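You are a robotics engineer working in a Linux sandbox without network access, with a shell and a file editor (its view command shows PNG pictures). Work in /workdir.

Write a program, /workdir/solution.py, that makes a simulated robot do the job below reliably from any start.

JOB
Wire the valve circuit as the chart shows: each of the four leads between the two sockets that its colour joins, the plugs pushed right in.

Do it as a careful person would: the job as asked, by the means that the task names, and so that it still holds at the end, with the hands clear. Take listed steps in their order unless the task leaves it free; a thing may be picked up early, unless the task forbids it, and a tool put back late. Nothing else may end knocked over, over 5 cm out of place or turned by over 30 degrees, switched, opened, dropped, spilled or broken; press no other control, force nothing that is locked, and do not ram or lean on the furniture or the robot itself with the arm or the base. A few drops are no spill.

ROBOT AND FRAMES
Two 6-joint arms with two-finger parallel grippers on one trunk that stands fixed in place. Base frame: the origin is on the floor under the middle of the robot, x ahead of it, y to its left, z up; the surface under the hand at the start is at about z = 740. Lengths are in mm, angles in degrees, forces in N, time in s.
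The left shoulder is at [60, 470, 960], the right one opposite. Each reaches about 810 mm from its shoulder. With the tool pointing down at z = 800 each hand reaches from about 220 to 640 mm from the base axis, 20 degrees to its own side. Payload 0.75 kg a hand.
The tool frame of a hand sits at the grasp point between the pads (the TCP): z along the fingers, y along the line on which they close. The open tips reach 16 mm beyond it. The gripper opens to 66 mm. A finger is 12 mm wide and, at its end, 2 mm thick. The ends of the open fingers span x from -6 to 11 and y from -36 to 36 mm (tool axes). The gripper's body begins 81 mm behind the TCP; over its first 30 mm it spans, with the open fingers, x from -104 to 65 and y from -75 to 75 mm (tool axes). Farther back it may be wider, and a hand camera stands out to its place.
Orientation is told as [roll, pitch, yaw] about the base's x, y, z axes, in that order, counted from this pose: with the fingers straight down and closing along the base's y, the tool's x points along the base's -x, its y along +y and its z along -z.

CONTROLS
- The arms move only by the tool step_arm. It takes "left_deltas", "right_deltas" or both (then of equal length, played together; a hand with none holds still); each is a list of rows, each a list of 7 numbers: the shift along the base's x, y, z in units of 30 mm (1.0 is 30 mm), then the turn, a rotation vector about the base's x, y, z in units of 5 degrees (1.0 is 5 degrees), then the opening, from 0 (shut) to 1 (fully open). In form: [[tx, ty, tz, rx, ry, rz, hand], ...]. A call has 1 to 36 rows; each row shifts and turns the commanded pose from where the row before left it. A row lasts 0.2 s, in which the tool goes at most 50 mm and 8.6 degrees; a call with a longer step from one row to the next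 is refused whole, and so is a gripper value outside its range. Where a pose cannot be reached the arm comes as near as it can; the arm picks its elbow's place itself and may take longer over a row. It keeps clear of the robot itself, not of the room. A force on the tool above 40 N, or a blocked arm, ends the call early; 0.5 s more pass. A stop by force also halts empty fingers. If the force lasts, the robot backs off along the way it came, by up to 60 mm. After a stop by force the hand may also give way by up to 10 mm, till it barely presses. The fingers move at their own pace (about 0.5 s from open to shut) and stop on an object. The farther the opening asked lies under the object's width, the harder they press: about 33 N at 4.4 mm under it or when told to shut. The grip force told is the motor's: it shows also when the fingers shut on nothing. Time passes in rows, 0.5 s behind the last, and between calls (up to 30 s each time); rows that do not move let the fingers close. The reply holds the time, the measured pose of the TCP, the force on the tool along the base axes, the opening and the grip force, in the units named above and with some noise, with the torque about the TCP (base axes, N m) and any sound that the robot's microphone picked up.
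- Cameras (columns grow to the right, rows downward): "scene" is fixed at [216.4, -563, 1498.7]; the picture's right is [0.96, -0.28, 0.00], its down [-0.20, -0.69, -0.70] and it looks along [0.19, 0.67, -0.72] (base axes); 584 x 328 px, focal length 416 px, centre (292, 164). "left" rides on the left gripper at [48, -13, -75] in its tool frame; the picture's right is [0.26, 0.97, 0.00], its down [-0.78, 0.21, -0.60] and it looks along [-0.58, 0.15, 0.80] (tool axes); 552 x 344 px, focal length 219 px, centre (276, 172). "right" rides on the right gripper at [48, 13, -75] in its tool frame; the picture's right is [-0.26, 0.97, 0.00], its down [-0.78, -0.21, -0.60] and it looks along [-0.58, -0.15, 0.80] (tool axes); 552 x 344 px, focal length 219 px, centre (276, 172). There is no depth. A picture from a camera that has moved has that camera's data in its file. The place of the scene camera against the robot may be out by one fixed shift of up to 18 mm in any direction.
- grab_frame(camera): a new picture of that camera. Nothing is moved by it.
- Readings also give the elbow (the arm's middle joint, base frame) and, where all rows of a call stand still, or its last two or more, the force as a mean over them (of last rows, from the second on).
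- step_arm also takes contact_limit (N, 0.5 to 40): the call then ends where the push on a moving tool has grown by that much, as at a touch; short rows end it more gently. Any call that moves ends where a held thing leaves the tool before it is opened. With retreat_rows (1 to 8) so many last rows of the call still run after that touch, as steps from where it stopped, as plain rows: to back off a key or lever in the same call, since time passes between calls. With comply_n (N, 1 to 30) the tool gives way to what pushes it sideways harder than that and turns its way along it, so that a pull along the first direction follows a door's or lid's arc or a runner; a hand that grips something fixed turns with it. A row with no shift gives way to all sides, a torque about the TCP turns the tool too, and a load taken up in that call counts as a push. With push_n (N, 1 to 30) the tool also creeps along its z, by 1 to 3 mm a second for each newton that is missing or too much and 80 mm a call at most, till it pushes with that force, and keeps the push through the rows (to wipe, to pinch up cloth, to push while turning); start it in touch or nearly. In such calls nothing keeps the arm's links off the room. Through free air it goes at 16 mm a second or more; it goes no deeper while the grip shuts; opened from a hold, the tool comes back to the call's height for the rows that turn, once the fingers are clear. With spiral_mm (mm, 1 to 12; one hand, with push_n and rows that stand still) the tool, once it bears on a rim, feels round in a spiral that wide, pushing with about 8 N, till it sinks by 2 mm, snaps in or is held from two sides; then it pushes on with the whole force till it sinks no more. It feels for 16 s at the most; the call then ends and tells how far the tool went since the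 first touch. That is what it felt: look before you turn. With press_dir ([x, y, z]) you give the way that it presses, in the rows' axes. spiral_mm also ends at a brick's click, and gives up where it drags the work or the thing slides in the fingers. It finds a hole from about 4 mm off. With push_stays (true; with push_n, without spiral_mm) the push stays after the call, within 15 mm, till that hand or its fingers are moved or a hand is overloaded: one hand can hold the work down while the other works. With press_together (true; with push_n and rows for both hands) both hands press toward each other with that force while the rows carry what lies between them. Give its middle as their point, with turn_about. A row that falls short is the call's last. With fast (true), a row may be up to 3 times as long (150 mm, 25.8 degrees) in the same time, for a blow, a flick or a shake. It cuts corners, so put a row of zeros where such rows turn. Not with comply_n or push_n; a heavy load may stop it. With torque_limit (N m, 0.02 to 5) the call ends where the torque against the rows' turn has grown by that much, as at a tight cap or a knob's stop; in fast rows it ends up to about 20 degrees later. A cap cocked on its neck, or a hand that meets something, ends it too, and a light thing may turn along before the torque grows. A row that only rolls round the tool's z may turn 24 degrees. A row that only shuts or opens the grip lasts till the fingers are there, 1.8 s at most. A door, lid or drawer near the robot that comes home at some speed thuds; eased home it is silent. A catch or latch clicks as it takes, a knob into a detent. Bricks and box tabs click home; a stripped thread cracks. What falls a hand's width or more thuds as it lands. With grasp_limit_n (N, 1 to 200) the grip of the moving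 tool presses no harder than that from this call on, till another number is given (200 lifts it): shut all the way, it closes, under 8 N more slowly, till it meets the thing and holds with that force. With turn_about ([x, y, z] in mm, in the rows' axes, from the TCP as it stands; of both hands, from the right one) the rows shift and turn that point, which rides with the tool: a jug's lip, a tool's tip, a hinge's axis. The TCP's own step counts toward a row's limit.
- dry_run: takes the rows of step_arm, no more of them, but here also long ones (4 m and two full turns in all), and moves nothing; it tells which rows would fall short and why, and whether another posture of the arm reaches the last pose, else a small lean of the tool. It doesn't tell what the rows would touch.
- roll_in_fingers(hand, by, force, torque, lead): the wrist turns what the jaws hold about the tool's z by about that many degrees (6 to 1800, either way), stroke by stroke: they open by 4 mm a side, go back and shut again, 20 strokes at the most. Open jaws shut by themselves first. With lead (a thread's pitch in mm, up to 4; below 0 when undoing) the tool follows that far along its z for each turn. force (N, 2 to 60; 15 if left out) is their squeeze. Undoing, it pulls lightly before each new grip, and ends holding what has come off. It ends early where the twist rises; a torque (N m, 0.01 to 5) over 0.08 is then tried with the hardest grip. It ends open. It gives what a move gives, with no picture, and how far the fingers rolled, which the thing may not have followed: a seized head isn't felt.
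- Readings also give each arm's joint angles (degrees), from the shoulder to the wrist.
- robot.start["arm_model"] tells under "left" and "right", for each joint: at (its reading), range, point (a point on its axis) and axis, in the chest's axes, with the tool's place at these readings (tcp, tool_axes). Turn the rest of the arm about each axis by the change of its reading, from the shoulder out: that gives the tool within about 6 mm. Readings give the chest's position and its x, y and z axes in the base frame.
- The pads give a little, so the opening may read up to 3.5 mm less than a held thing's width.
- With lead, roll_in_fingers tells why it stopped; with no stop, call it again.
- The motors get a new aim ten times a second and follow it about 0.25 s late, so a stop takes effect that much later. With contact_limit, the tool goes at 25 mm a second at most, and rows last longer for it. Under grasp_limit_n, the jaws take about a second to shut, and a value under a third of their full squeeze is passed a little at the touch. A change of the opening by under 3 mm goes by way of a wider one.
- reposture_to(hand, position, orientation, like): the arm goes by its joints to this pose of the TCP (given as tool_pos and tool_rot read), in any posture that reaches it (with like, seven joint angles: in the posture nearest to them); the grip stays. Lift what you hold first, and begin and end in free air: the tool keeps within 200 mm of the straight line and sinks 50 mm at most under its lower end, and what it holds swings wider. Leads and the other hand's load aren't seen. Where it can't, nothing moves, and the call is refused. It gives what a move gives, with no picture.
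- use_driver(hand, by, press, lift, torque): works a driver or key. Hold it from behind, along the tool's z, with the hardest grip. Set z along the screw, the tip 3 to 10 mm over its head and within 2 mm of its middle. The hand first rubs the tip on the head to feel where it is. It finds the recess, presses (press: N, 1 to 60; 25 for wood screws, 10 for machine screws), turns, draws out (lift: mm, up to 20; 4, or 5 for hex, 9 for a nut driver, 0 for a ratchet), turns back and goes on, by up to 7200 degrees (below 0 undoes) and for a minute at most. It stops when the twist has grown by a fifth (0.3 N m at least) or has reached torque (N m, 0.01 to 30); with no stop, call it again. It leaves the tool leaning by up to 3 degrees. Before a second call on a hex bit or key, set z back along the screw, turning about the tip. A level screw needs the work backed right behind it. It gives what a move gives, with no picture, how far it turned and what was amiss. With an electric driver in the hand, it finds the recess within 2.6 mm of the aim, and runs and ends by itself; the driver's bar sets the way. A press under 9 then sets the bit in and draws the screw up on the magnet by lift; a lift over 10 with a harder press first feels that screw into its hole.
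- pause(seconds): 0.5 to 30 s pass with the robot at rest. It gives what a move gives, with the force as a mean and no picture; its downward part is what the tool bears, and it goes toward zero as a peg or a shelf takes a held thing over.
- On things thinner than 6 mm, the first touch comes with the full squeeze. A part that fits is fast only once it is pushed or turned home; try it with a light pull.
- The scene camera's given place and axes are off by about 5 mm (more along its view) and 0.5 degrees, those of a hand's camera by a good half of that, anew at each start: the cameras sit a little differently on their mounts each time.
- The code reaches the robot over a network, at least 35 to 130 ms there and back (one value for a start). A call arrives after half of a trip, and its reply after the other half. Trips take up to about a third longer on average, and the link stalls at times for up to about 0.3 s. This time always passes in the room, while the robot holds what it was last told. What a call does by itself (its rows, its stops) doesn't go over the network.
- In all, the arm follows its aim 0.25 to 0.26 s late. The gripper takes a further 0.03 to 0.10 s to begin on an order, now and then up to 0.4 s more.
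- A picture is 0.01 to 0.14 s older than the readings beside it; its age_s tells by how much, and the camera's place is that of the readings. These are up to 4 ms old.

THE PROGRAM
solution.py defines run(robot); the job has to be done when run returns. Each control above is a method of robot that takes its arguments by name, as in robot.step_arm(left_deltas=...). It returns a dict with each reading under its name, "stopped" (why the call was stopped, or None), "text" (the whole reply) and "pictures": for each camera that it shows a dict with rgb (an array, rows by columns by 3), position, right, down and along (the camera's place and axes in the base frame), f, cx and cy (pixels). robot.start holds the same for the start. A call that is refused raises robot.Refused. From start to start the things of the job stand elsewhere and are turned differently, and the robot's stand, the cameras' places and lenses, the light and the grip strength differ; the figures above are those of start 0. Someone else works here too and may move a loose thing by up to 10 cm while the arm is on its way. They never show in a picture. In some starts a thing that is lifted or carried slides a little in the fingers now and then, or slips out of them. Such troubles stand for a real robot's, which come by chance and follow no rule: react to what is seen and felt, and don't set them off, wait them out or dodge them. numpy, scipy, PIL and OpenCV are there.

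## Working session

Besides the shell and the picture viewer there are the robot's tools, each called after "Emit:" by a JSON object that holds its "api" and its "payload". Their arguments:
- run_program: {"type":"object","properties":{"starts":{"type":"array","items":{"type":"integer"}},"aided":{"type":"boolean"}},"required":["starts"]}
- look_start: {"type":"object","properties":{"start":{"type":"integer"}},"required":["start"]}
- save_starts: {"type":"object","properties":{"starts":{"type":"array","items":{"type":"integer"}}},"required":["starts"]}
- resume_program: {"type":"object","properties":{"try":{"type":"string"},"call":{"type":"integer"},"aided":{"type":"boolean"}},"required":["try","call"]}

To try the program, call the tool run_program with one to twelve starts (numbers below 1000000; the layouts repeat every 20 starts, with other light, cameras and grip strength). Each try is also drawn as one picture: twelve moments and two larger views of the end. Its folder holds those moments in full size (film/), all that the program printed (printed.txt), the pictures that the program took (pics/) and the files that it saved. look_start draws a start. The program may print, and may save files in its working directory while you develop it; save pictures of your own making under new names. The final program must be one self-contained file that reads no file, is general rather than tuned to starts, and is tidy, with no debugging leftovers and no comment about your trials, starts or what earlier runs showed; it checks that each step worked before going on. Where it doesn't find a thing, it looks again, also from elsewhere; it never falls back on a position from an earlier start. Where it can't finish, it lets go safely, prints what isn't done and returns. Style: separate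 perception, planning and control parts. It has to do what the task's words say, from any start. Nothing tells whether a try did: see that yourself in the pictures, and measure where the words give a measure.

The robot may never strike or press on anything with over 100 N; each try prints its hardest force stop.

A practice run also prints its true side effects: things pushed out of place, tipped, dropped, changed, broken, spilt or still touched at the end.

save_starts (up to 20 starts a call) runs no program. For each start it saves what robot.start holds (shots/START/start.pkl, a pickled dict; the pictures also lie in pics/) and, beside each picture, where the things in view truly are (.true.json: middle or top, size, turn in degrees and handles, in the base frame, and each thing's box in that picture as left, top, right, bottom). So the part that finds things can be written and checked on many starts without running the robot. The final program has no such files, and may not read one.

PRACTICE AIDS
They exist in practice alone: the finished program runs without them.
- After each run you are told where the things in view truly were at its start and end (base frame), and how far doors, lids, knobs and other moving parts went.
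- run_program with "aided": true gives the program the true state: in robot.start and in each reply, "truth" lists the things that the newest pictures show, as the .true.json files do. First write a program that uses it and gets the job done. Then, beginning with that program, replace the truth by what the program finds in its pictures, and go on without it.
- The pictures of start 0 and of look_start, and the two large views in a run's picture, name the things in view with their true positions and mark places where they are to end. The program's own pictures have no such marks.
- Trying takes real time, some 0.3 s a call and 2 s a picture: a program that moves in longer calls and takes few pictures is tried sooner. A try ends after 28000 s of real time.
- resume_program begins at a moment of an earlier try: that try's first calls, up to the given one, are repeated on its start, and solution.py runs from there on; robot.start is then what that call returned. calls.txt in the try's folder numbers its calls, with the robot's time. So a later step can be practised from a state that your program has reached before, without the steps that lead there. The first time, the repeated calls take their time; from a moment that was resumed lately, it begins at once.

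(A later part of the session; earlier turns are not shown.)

Emit:
{"api": "run_program", "payload": {"starts": [210,211,212,213,214,215,216,217,218,219]}}

```text
start 210: the program ran to its end; ended at 553 s after 379 calls; force stops 0; side effects: none; picture: runs/031_start210/film.png
truly, at the start (base frame, mm): red lead middle [350.0, -122.0, 747.0]; red plug middle [462.0, -62.0, 746.0], turned -72.0 degrees; red plug middle [477.0, -108.0, 746.0], turned -72.0 degrees; black lead middle [385.0, 354.0, 743.0]; black plug middle [511.0, 316.0, 746.0], turned -128.0 degrees; black plug middle [482.0, 278.0, 746.0], turned -128.0 degrees; green lead middle [273.0, -103.0, 743.0]; green plug middle [393.0, -151.0, 746.0], turned -122.0 degrees; green plug middle [368.0, -192.0, 746.0], turned -123.0 degrees; blue lead middle [365.0, 41.0, 743.0]; blue plug middle [494.0, 54.0, 746.0], turned -95.0 degrees; blue plug middle [490.0, 6.0, 746.0], turned -95.0 degrees; end cap middle [330.0, 427.0, 764.0], turned -20.0 degrees; small piston middle [447.0, 429.0, 755.0], turned -90.0 degrees; end cap middle [330.0, 485.0, 764.0], turned -55.0 degrees; cap stand middle [330.0, 485.0, 752.0], turned -90.0 degrees
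truly, at the end (base frame, mm): red lead middle [389.0, 147.0, 762.0]; red plug middle [512.0, 213.0, 780.0], turned -90.0 degrees; red plug middle [512.0, 89.0, 780.0], turned -90.0 degrees; black lead middle [394.0, 56.0, 764.0]; black plug middle [512.0, 162.0, 780.0], turned -90.0 degrees; black plug middle [512.0, -37.0, 780.0], turned -90.0 degrees; green lead middle [388.0, -120.0, 758.0]; green plug middle [512.0, -89.0, 780.0], turned -90.0 degrees; green plug middle [512.0, -162.0, 780.0], turned -90.0 degrees; blue lead middle [401.0, -88.0, 764.0]; blue plug middle [512.0, 36.0, 780.0], turned -90.0 degrees; blue plug middle [512.0, -213.0, 780.0], turned -90.0 degrees; small parts tray middle [470.0, 475.0, 744.0], turned -90.0 degrees
All eight plugs are right in.

start 211: the program ran to its end; ended at 547 s after 377 calls; force stops 0; side effects: none; picture: runs/031_start211/film.png
truly, at the start (base frame, mm): red lead middle [264.0, 21.0, 744.0]; red plug middle [389.0, -8.0, 747.0], turned -112.0 degrees; red plug middle [371.0, -52.0, 746.0], turned -114.0 degrees; black lead middle [372.0, 275.0, 743.0]; black plug middle [499.0, 255.0, 746.0], turned -110.0 degrees; black plug middle [483.0, 210.0, 746.0], turned -110.0 degrees; green lead middle [337.0, -228.0, 743.0]; green plug middle [432.0, -140.0, 746.0], turned -58.0 degrees; green plug middle [457.0, -181.0, 746.0], turned -58.0 degrees; blue lead middle [314.0, 82.0, 744.0]; blue plug middle [420.0, 156.0, 746.0], turned -65.0 degrees; blue plug middle [440.0, 112.0, 746.0], turned -65.0 degrees; end cap middle [330.0, 427.0, 764.0], turned -20.0 degrees; small piston middle [447.0, 429.0, 755.0], turned -90.0 degrees; coil spring middle [493.0, 429.0, 752.0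], turned 50.0 degrees; end cap middle [330.0, 485.0, 764.0], turned -55.0 degrees
truly, at the end (base frame, mm): red lead middle [439.0, 87.0, 770.0]; red plug middle [513.0, 213.0, 780.0], turned 91.0 degrees; red plug middle [513.0, 88.0, 780.0], turned 90.0 degrees; black lead middle [404.0, 60.0, 772.0]; black plug middle [512.0, -36.0, 780.0], turned -91.0 degrees; black plug middle [512.0, 162.0, 780.0], turned -90.0 degrees; green lead middle [388.0, -120.0, 758.0]; green plug middle [512.0, -89.0, 780.0], turned -90.0 degrees; green plug middle [512.0, -162.0, 780.0], turned -90.0 degrees; blue lead middle [432.0, -50.0, 770.0]; blue plug middle [513.0, 36.0, 780.0], turned -90.0 degrees; blue plug middle [512.0, -213.0, 780.0], turned -90.0 degrees; coil spring middle [493.0, 429.0, 752.0], turned 50.0 degrees; small parts tray middle [470.0, 475.0, 744.0], turned -90.0 degrees
All eight plugs are right in.

start 212: the program ran to its end; ended at 572 s after 404 calls; force stops 0; side effects: none; picture: runs/031_start212/film.png
truly, at the start (base frame, mm): red lead middle [324.0, 11.0, 744.0]; red plug middle [449.0, -34.0, 747.0], turned -118.0 degrees; red plug middle [419.0, -73.0, 746.0], turned -120.0 degrees; black lead middle [353.0, 173.0, 743.0]; black plug middle [466.0, 235.0, 746.0], turned -72.0 degrees; black plug middle [481.0, 189.0, 746.0], turned -72.0 degrees; green lead middle [350.0, -184.0, 743.0]; green plug middle [479.0, -186.0, 746.0], turned -101.0 degrees; green plug middle [470.0, -233.0, 746.0], turned -101.0 degrees; blue lead middle [355.0, 27.0, 745.0]; blue plug middle [455.0, 105.0, 746.0], turned -59.0 degrees; blue plug middle [479.0, 67.0, 746.0], turned -63.0 degrees; end cap middle [330.0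, 427.0, 764.0], turned -20.0 degrees; small piston middle [447.0, 429.0, 755.0], turned -90.0 degrees; end cap middle [330.0, 485.0, 764.0], turned -55.0 degrees; large piston middle [447.0, 475.0, 755.0], turned -90.0 degrees
truly, at the end (base frame, mm): red lead middle [389.0, 153.0, 759.0]; red plug middle [512.0, 213.0, 780.0], turned -90.0 degrees; red plug middle [512.0, 88.0, 780.0], turned -90.0 degrees; black lead middle [394.0, 61.0, 762.0]; black plug middle [513.0, 161.0, 780.0], turned -90.0 degrees; black plug middle [512.0, -36.0, 780.0], turned -90.0 degrees; green lead middle [388.0, -120.0, 758.0]; green plug middle [512.0, -89.0, 780.0], turned -90.0 degrees; green plug middle [512.0, -161.0, 780.0], turned -90.0 degrees; blue lead middle [401.0, -88.0, 763.0]; blue plug middle [512.0, 36.0, 780.0], turned -90.0 degrees; blue plug middle [512.0, -213.0, 780.0], turned -90.0 degrees; cap stand middle [330.0, 485.0, 752.0], turned -90.0 degrees; small parts tray middle [470.0, 475.0, 744.0], turned -90.0 degrees; wiring chart middle [734.0, 72.0, 893.0], turned -83.0 degrees
All eight plugs are right in.

start 213: the program ran to its end; ended at 721 s after 472 calls; force stops 0; side effects: none; picture: runs/031_start213/film.png
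truly, at the start (base frame, mm): red lead middle [269.0, 34.0, 743.0]; red plug middle [394.0, 67.0, 746.0], turned -86.0 degrees; red plug middle [398.0, 18.0, 747.0], turned -86.0 degrees; black lead middle [373.0, 376.0, 743.0]; black plug middle [495.0, 332.0, 746.0], turned -121.0 degrees; black plug middle [470.0, 291.0, 746.0], turned -121.0 degrees; green lead middle [359.0, -15.0, 744.0]; green plug middle [479.0, -60.0, 746.0], turned -121.0 degrees; green plug middle [455.0, -101.0, 746.0], turned -123.0 degrees; blue lead middle [321.0, 263.0, 743.0]; blue plug middle [441.0, 216.0, 746.0], turned -122.0 degrees; blue plug middle [415.0, 175.0, 746.0], turned -122.0 degrees; small piston middle [447.0, 529.0, 755.0], turned -90.0 degrees; end cap middle [330.0, 527.0, 764.0], turned -20.0 degrees; coil spring middle [493.0, 529.0, 752.0], turned 50.0 degrees; large piston middle [447.0, 575.0, 755.0], turned -90.0 degrees
truly, at the end (base frame, mm): red lead middle [411.0, 202.0, 759.0]; red plug middle [512.0, 313.0, 780.0], turned -90.0 degrees; red plug middle [513.0, 188.0, 780.0], turned -90.0 degrees; black lead middle [394.0, 159.0, 762.0]; black plug middle [513.0, 261.0, 780.0], turned -90.0 degrees; black plug middle [512.0, 64.0, 780.0], turned -91.0 degrees; green lead middle [424.0, 36.0, 760.0]; green plug middle [512.0, 12.0, 780.0], turned -91.0 degrees; green plug middle [512.0, -62.0, 780.0], turned -90.0 degrees; blue lead middle [418.0, 22.0, 759.0]; blue plug middle [513.0, 136.0, 780.0], turned -90.0 degrees; blue plug middle [512.0, -114.0, 780.0], turned 98.0 degrees; small piston middle [447.0, 529.0, 755.0], turned -90.0 degrees; coil spring middle [493.0, 529.0, 752.0], turned 50.0 degrees; small parts tray middle [470.0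, 575.0, 744.0], turned -90.0 degrees
Setback: the fingers do not get down beside the blue plug.
Setback: a lead lies across the blue plug.
All eight plugs are right in.

start 214: the program ran to its end; ended at 576 s after 382 calls; force stops 0; side effects: none; picture: runs/031_start214/film.png
truly, at the start (base frame, mm): red lead middle [315.0, -13.0, 743.0]; red plug middle [443.0, -32.0, 746.0], turned -105.0 degrees; red plug middle [427.0, -76.0, 746.0], turned -110.0 degrees; black lead middle [424.0, 272.0, 743.0]; black plug middle [542.0, 325.0, 746.0], turned -77.0 degrees; black plug middle [553.0, 278.0, 746.0], turned -77.0 degrees; green lead middle [299.0, -203.0, 743.0]; green plug middle [414.0, -144.0, 746.0], turned -73.0 degrees; green plug middle [428.0, -190.0, 746.0], turned -73.0 degrees; blue lead middle [287.0, 117.0, 744.0]; blue plug middle [402.0, 155.0, 747.0], turned 113.0 degrees; blue plug middle [410.0, 92.0, 746.0], turned 76.0 degrees; end cap middle [330.0, 427.0, 764.0], turned -20.0 degrees; small piston middle [447.0, 429.0, 755.0], turned -90.0 degrees; end cap middle [330.0, 485.0, 764.0], turned -55.0 degrees
truly, at the end (base frame, mm): red lead middle [390.0, 144.0, 757.0]; red plug middle [512.0, 213.0, 780.0], turned -90.0 degrees; red plug middle [512.0, 88.0, 780.0], turned -90.0 degrees; black lead middle [394.0, 65.0, 762.0]; black plug middle [512.0, 162.0, 780.0], turned -90.0 degrees; black plug middle [512.0, -37.0, 780.0], turned -90.0 degrees; green lead middle [388.0, -120.0, 759.0]; green plug middle [513.0, -88.0, 780.0], turned -90.0 degrees; green plug middle [512.0, -162.0, 780.0], turned -90.0 degrees; blue lead middle [402.0, -88.0, 765.0]; blue plug middle [512.0, -213.0,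 780.0], turned 90.0 degrees; blue plug middle [512.0, 36.0, 780.0], turned 90.0 degrees; wiring chart middle [723.0, 63.0, 893.0], turned -87.0 degrees
All eight plugs are right in.

start 215: the program ran to its end; ended at 569 s after 368 calls; force stops 0; side effects: none; picture: runs/031_start215/film.png
truly, at the start (base frame, mm): red lead middle [344.0, -16.0, 745.0]; red plug middle [479.0, -44.0, 746.0], turned -102.0 degrees; red plug middle [440.0, -90.0, 746.0], turned -118.0 degrees; black lead middle [425.0, 305.0, 743.0]; black plug middle [548.0, 259.0, 746.0], turned -127.0 degrees; black plug middle [519.0, 220.0, 746.0], turned -127.0 degrees; green lead middle [370.0, -272.0, 743.0]; green plug middle [497.0, -291.0, 746.0], turned -110.0 degrees; green plug middle [481.0, -336.0, 746.0], turned -110.0 degrees; blue lead middle [325.0, 26.0, 743.0]; blue plug middle [430.0, 101.0, 746.0], turned -66.0 degrees; blue plug middle [449.0, 59.0, 746.0], turned -69.0 degrees; end cap middle [330.0, 377.0, 764.0], turned -20.0 degrees; small piston middle [447.0, 379.0, 755.0], turned -90.0 degrees; end cap middle [330.0, 435.0, 764.0], turned -55.0 degrees; coil spring middle [493.0, 379.0, 752.0], turned 50.0 degrees
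truly, at the end (base frame, mm): red lead middle [389.0, 104.0, 759.0]; red plug middle [513.0, 163.0, 780.0], turned -90.0 degrees; red plug middle [512.0, 38.0, 780.0], turned -90.0 degrees; black lead middle [394.0, 11.0, 761.0]; black plug middle [512.0, 111.0, 780.0], turned -90.0 degrees; black plug middle [512.0, -87.0, 780.0], turned -90.0 degrees; green lead middle [388.0, -170.0, 759.0]; green plug middle [512.0, -139.0, 780.0], turned -90.0 degrees; green plug middle [512.0, -212.0, 780.0], turned -90.0 degrees; blue lead middle [402.0, -139.0, 763.0]; blue plug middle [512.0, -14.0, 780.0], turned -90.0 degrees; blue plug middle [512.0, -264.0, 780.0], turned -90.0 degrees; small piston middle [447.0, 379.0, 755.0], turned -90.0 degrees; coil spring middle [493.0, 379.0, 752.0], turned 50.0 degrees
All eight plugs are right in.

start 216: the program ran to its end; ended at 568 s after 393 calls; force stops 0; side effects: none; picture: runs/031_start216/film.png
truly, at the start (base frame, mm): red lead middle [323.0, -24.0, 744.0]; red plug middle [446.0, -21.0, 746.0], turned -99.0 degrees; red plug middle [450.0, -69.0, 746.0], turned -102.0 degrees; black lead middle [415.0, 212.0, 743.0]; black plug middle [508.0, 302.0, 746.0], turned -56.0 degrees; black plug middle [534.0, 262.0, 746.0], turned -56.0 degrees; green lead middle [307.0, -191.0, 743.0]; green plug middle [435.0, -210.0, 746.0], turned -110.0 degrees; green plug middle [418.0, -256.0, 746.0], turned -110.0 degrees; blue lead middle [336.0, 64.0, 744.0]; blue plug middle [433.0, 152.0, 746.0], turned -60.0 degrees; blue plug middle [455.0, 110.0, 746.0], turned -60.0 degrees; end cap middle [330.0, 427.0, 764.0], turned -20.0 degrees; small piston middle [447.0, 429.0, 755.0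], turned -90.0 degrees; end cap middle [330.0, 485.0, 764.0], turned -55.0 degrees; wiring chart middle [737.0, 37.0, 893.0], turned -93.0 degrees
truly, at the end (base frame, mm): red lead middle [447.0, 83.0, 771.0]; red plug middle [513.0, 213.0, 780.0], turned 91.0 degrees; red plug middle [512.0, 88.0, 780.0], turned 88.0 degrees; black lead middle [404.0, 59.0, 773.0]; black plug middle [512.0, -37.0, 780.0], turned -90.0 degrees; black plug middle [512.0, 162.0, 780.0], turned -90.0 degrees; green lead middle [388.0, -120.0, 759.0]; green plug middle [512.0, -89.0, 780.0], turned -90.0 degrees; green plug middle [512.0, -162.0, 780.0], turned -90.0 degrees; blue lead middle [437.0, -51.0, 771.0]; blue plug middle [512.0, 37.0, 780.0], turned -91.0 degrees; blue plug middle [512.0, -213.0, 780.0], turned -91.0 degrees; small parts tray middle [470.0, 475.0, 744.0], turned -90.0 degrees; wiring chart middle [737.0, 37.0, 893.0], turned -93.0 degrees
All eight plugs are right in.

start 217: the program ran to its end; ended at 489 s after 335 calls; force stops 0; side effects: none; picture: runs/031_start217/film.png
truly, at the start (base frame, mm): red lead middle [274.0, -66.0, 745.0]; red plug middle [400.0, -92.0, 746.0], turned -107.0 degrees; red plug middle [383.0, -132.0, 746.0], turned -112.0 degrees; black lead middle [267.0, 63.0, 743.0]; black plug middle [389.0, 105.0, 746.0], turned -82.0 degrees; black plug middle [396.0, 58.0, 746.0], turned -82.0 degrees; green lead middle [263.0, -226.0, 743.0]; green plug middle [388.0, -257.0, 746.0], turned -115.0 degrees; green plug middle [368.0, -301.0, 746.0], turned -115.0 degrees; blue lead middle [274.0, -24.0, 743.0]; blue plug middle [381.0, 13.0, 746.0], turned -95.0 degrees; blue plug middle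 [415.0, -23.0, 746.0], turned -81.0 degrees; wiring chart middle [706.0, -80.0, 893.0], turned -84.0 degrees; end cap middle [280.0, 327.0, 764.0], turned -20.0 degrees; small piston middle [397.0, 329.0, 755.0], turned -90.0 degrees
truly, at the end (base frame, mm): red lead middle [352.0, 56.0, 761.0]; red plug middle [462.0, -12.0, 780.0], turned -90.0 degrees; red plug middle [462.0, 114.0, 780.0], turned -90.0 degrees; black lead middle [345.0, -39.0, 759.0]; black plug middle [462.0, 62.0, 780.0], turned -90.0 degrees; black plug middle [462.0, -137.0, 780.0], turned -90.0 degrees; green lead middle [338.0, -226.0, 758.0]; green plug middle [462.0, -188.0, 780.0], turned -90.0 degrees; green plug middle [462.0, -261.0, 780.0], turned -90.0 degrees; blue lead middle [351.0, -187.0, 763.0]; blue plug middle [462.0, -64.0, 780.0], turned -90.0 degrees; blue plug middle [462.0, -313.0, 780.0], turned -90.0 degrees; end cap middle [280.0, 327.0, 764.0], turned -20.0 degrees; coil spring middle [443.0, 329.0, 752.0], turned 50.0 degrees; end cap middle [280.0, 385.0, 764.0], turned -55.0 degrees; cap stand middle [280.0, 385.0, 752.0], turned -90.0 degrees
All eight plugs are right in.

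start 218: the program ran to its end; ended at 572 s after 391 calls; force stops 0; side effects: none; picture: runs/031_start218/film.png
truly, at the start (base frame, mm): red lead middle [339.0, -93.0, 744.0]; red plug middle [452.0, -28.0, 746.0], turned -69.0 degrees; red plug middle [465.0, -72.0, 746.0], turned -73.0 degrees; black lead middle [362.0, 166.0, 743.0]; black plug middle [471.0, 235.0, 746.0], turned -69.0 degrees; black plug middle [489.0, 190.0, 746.0], turned -69.0 degrees; green lead middle [344.0, -180.0, 743.0]; green plug middle [473.0, -196.0, 746.0], turned -109.0 degrees; green plug middle [458.0, -242.0, 746.0], turned -109.0 degrees; blue lead middle [308.0, 42.0, 743.0]; blue plug middle [417.0, 112.0, 746.0], turned -68.0 degrees; blue plug middle [435.0, 67.0, 746.0], turned -68.0 degrees; end cap middle [330.0, 427.0, 764.0], turned -20.0 degrees; small piston middle [447.0, 429.0, 755.0], turned -90.0 degrees; coil spring middle [493.0, 429.0, 752.0], turned 50.0 degrees; wiring chart middle [732.0, 111.0, 893.0], turned -96.0 degrees
truly, at the end (base frame, mm): red lead middle [389.0, 148.0, 760.0]; red plug middle [513.0, 213.0, 780.0], turned -90.0 degrees; red plug middle [512.0, 88.0, 780.0], turned -90.0 degrees; black lead middle [394.0, 62.0, 762.0]; black plug middle [512.0, 162.0, 780.0], turned -90.0 degrees; black plug middle [512.0, -36.0, 780.0], turned -91.0 degrees; green lead middle [388.0, -119.0, 758.0]; green plug middle [512.0, -89.0, 780.0], turned -90.0 degrees; green plug middle [512.0, -162.0, 780.0], turned -90.0 degrees; blue lead middle [401.0, -88.0, 763.0]; blue plug middle [512.0, 36.0, 780.0], turned -90.0 degrees; blue plug middle [512.0, -214.0, 780.0], turned -90.0 degrees; small parts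 tray middle [470.0, 475.0, 744.0], turned -90.0 degrees
All eight plugs are right in.

start 219: the program ran to its end; ended at 615 s after 418 calls; force stops 0; side effects: none; picture: runs/031_start219/film.png
truly, at the start (base frame, mm): red lead middle [308.0, -146.0, 743.0]; red plug middle [437.0, -150.0, 746.0], turned -103.0 degrees; red plug middle [426.0, -197.0, 746.0], turned -103.0 degrees; black lead middle [324.0, 230.0, 743.0]; black plug middle [449.0, 194.0, 746.0], turned -117.0 degrees; black plug middle [427.0, 151.0, 746.0], turned -117.0 degrees; green lead middle [338.0, -266.0, 743.0]; green plug middle [466.0, -283.0, 746.0], turned -108.0 degrees; green plug middle [451.0, -328.0, 746.0], turned -108.0 degrees; blue lead middle [364.0, 67.0, 743.0]; blue plug middle [493.0, 76.0, 746.0], turned -97.0 degrees; blue plug middle [487.0, 28.0, 746.0], turned -97.0 degrees; end cap middle [330.0, 327.0, 764.0], turned -20.0 degrees; small piston middle [447.0, 329.0, 755.0], turned -90.0 degrees; end cap middle [330.0, 385.0, 764.0], turned -55.0 degrees; cap stand middle [330.0, 385.0, 752.0], turned -90.0 degrees
truly, at the end (base frame, mm): red lead middle [389.0, 49.0, 760.0]; red plug middle [513.0, 113.0, 780.0], turned -90.0 degrees; red plug middle [512.0, -12.0, 780.0], turned -90.0 degrees; black lead middle [394.0, -40.0, 761.0]; black plug middle [512.0, 61.0, 780.0], turned -90.0 degrees; black plug middle [512.0, -137.0, 780.0], turned -90.0 degrees; green lead middle [387.0, -221.0, 760.0]; green plug middle [512.0, -189.0, 780.0], turned -90.0 degrees; green plug middle [512.0, -262.0, 780.0], turned -90.0 degrees; blue lead middle [414.0, -185.0, 771.0]; blue plug middle [512.0, -313.0, 780.0], turned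 -91.0 degrees; blue plug middle [512.0, -64.0, 780.0], turned -90.0 degrees; large piston middle [447.0, 375.0, 755.0], turned -90.0 degrees; small piston middle [447.0, 329.0, 755.0], turned -90.0 degrees; large piston middle [447.0, 421.0, 755.0], turned -90.0 degrees; small parts tray middle [470.0, 375.0, 744.0], turned -90.0 degrees
All eight plugs are right in.
```

```bash
cd /workdir; ls runs/031_start213/ runs/031_start213/film | head -30; ls runs/031_start213/pics | grep png | tail -8; tail -16 runs/031_start213/calls.txt | cut -c1-120; cat runs/031_start213/printed.txt
```

```text
runs/031_start213/:
calls.txt
film
film.png
pics
printed.txt
solution.py

runs/031_start213/film:
00_0s.png
01_28s.png
02_67s.png
03_90s.png
04_134s.png
05_169s.png
06_235s.png
07_289s.png
08_401s.png
09_506s.png
10_660s.png
11_721s.png
489_left.png
491_left.png
510_left.png
512_left.png
514_left.png
516_left.png
518_left.png
521_right.png
457 700.1 s step_arm
458 701.5 s step_arm
459 703.5 s step_arm
460 703.5 s grab_frame
461 704.8 s step_arm
462 704.9 s grab_frame
463 707.1 s step_arm
464 707.1 s grab_frame
465 709.3 s step_arm
466 709.4 s grab_frame
467 710.8 s step_arm
468 710.8 s grab_frame
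469 714.9 s step_arm
470 718.5 s step_arm
471 718.6 s grab_frame
472 721.3 s step_arm
Setback: the fingers do not get down beside the blue plug.
Setback: a lead lies across the blue plug.
All eight plugs are right in.
```

View /workdir/runs/031_start213/film.png

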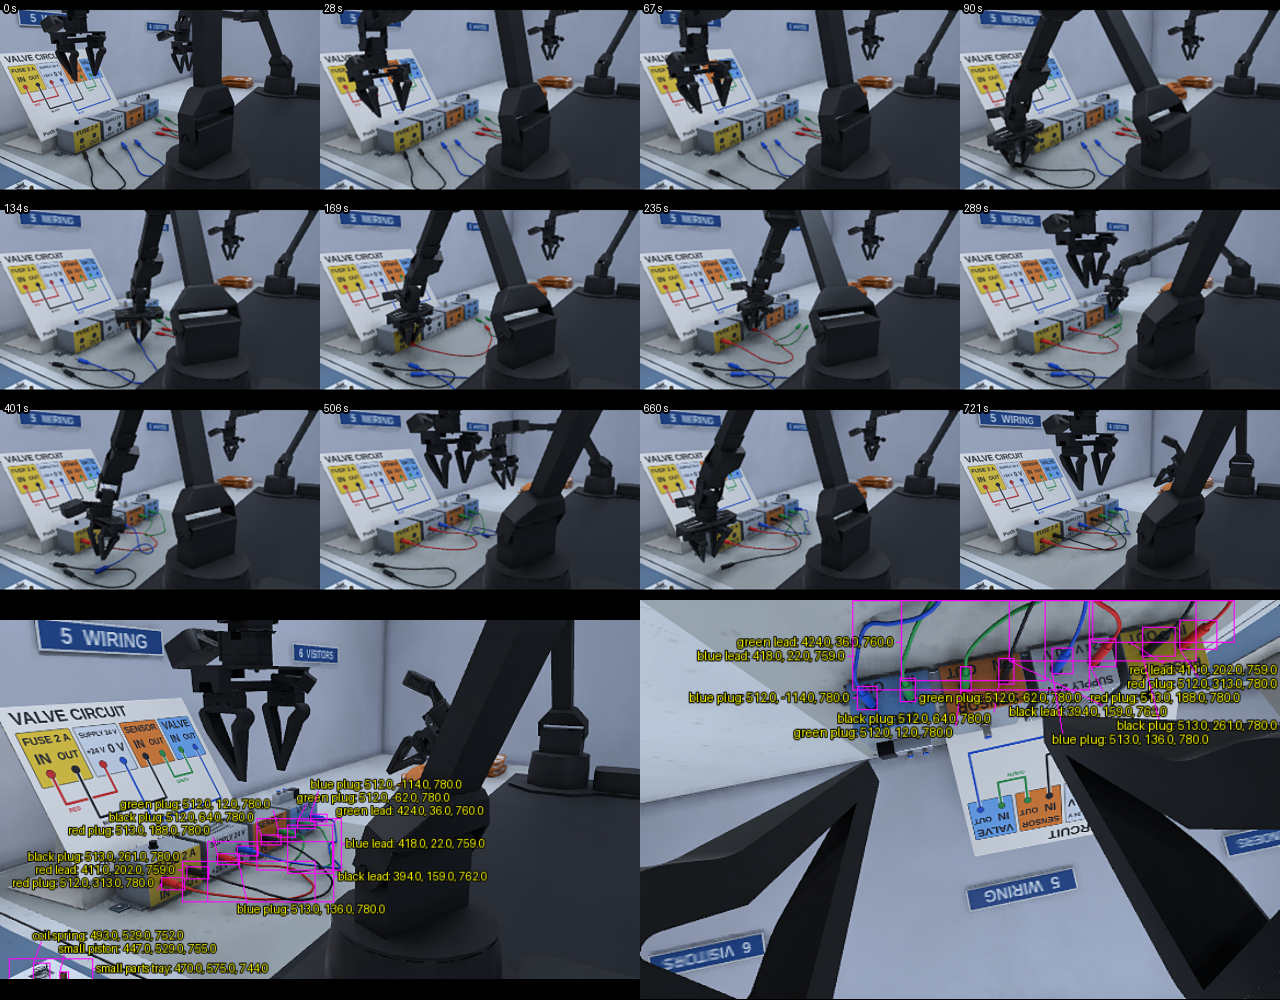

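```bash
cd /workdir; python3 - <<'E'
import cv2,numpy as np
im=cv2.imread('runs/031_start213/pics/521_right.png')[::-1,::-1]
print(im.shape)
cv2.imwrite('view/p.png',cv2.resize(np.ascontiguousarray(im),None,fx=2.2,fy=2.2,interpolation=cv2.INTER_CUBIC))
E
md5sum solution.py final.py runs/031_start213/solution.py runs/030_start200/solution.py
```

```text
(344, 552, 3)
ca77590bcc44009656f58d89a08cfd2a  solution.py
ca77590bcc44009656f58d89a08cfd2a  final.py
ca77590bcc44009656f58d89a08cfd2a  runs/031_start213/solution.py
ca77590bcc44009656f58d89a08cfd2a  runs/030_start200/solution.py
```

View /workdir/view/p.png

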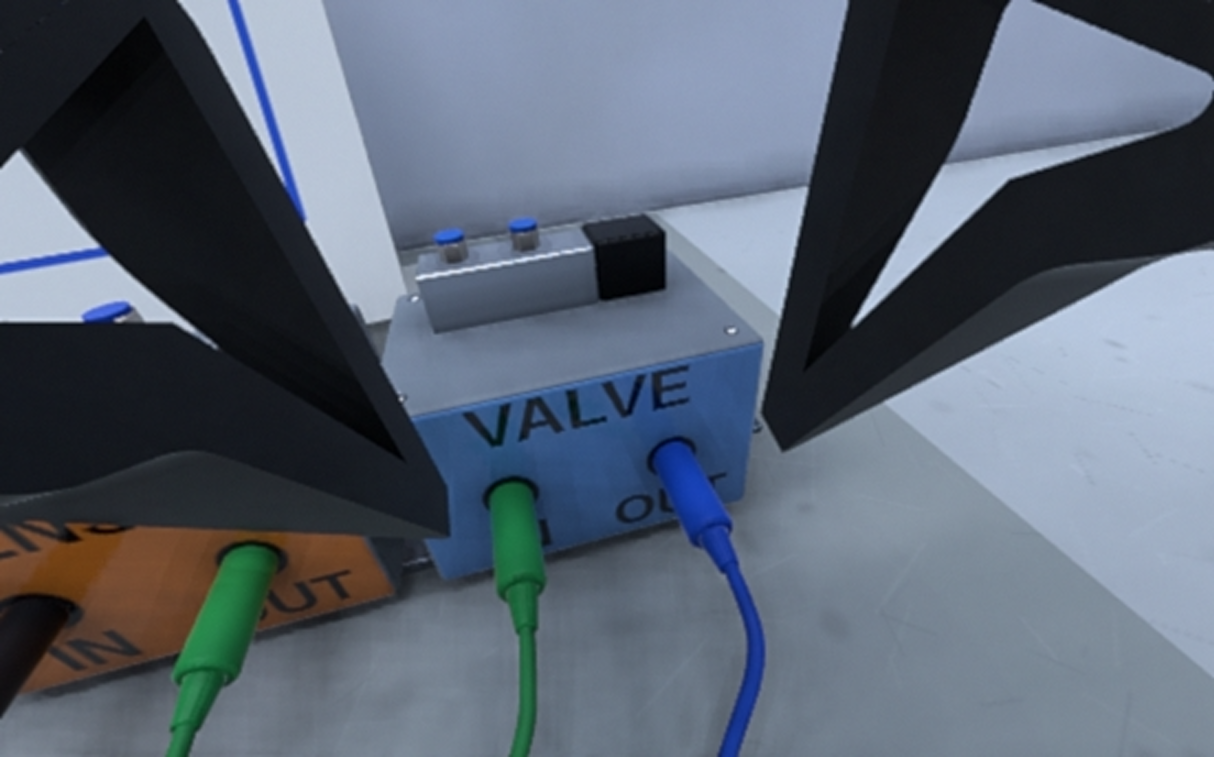

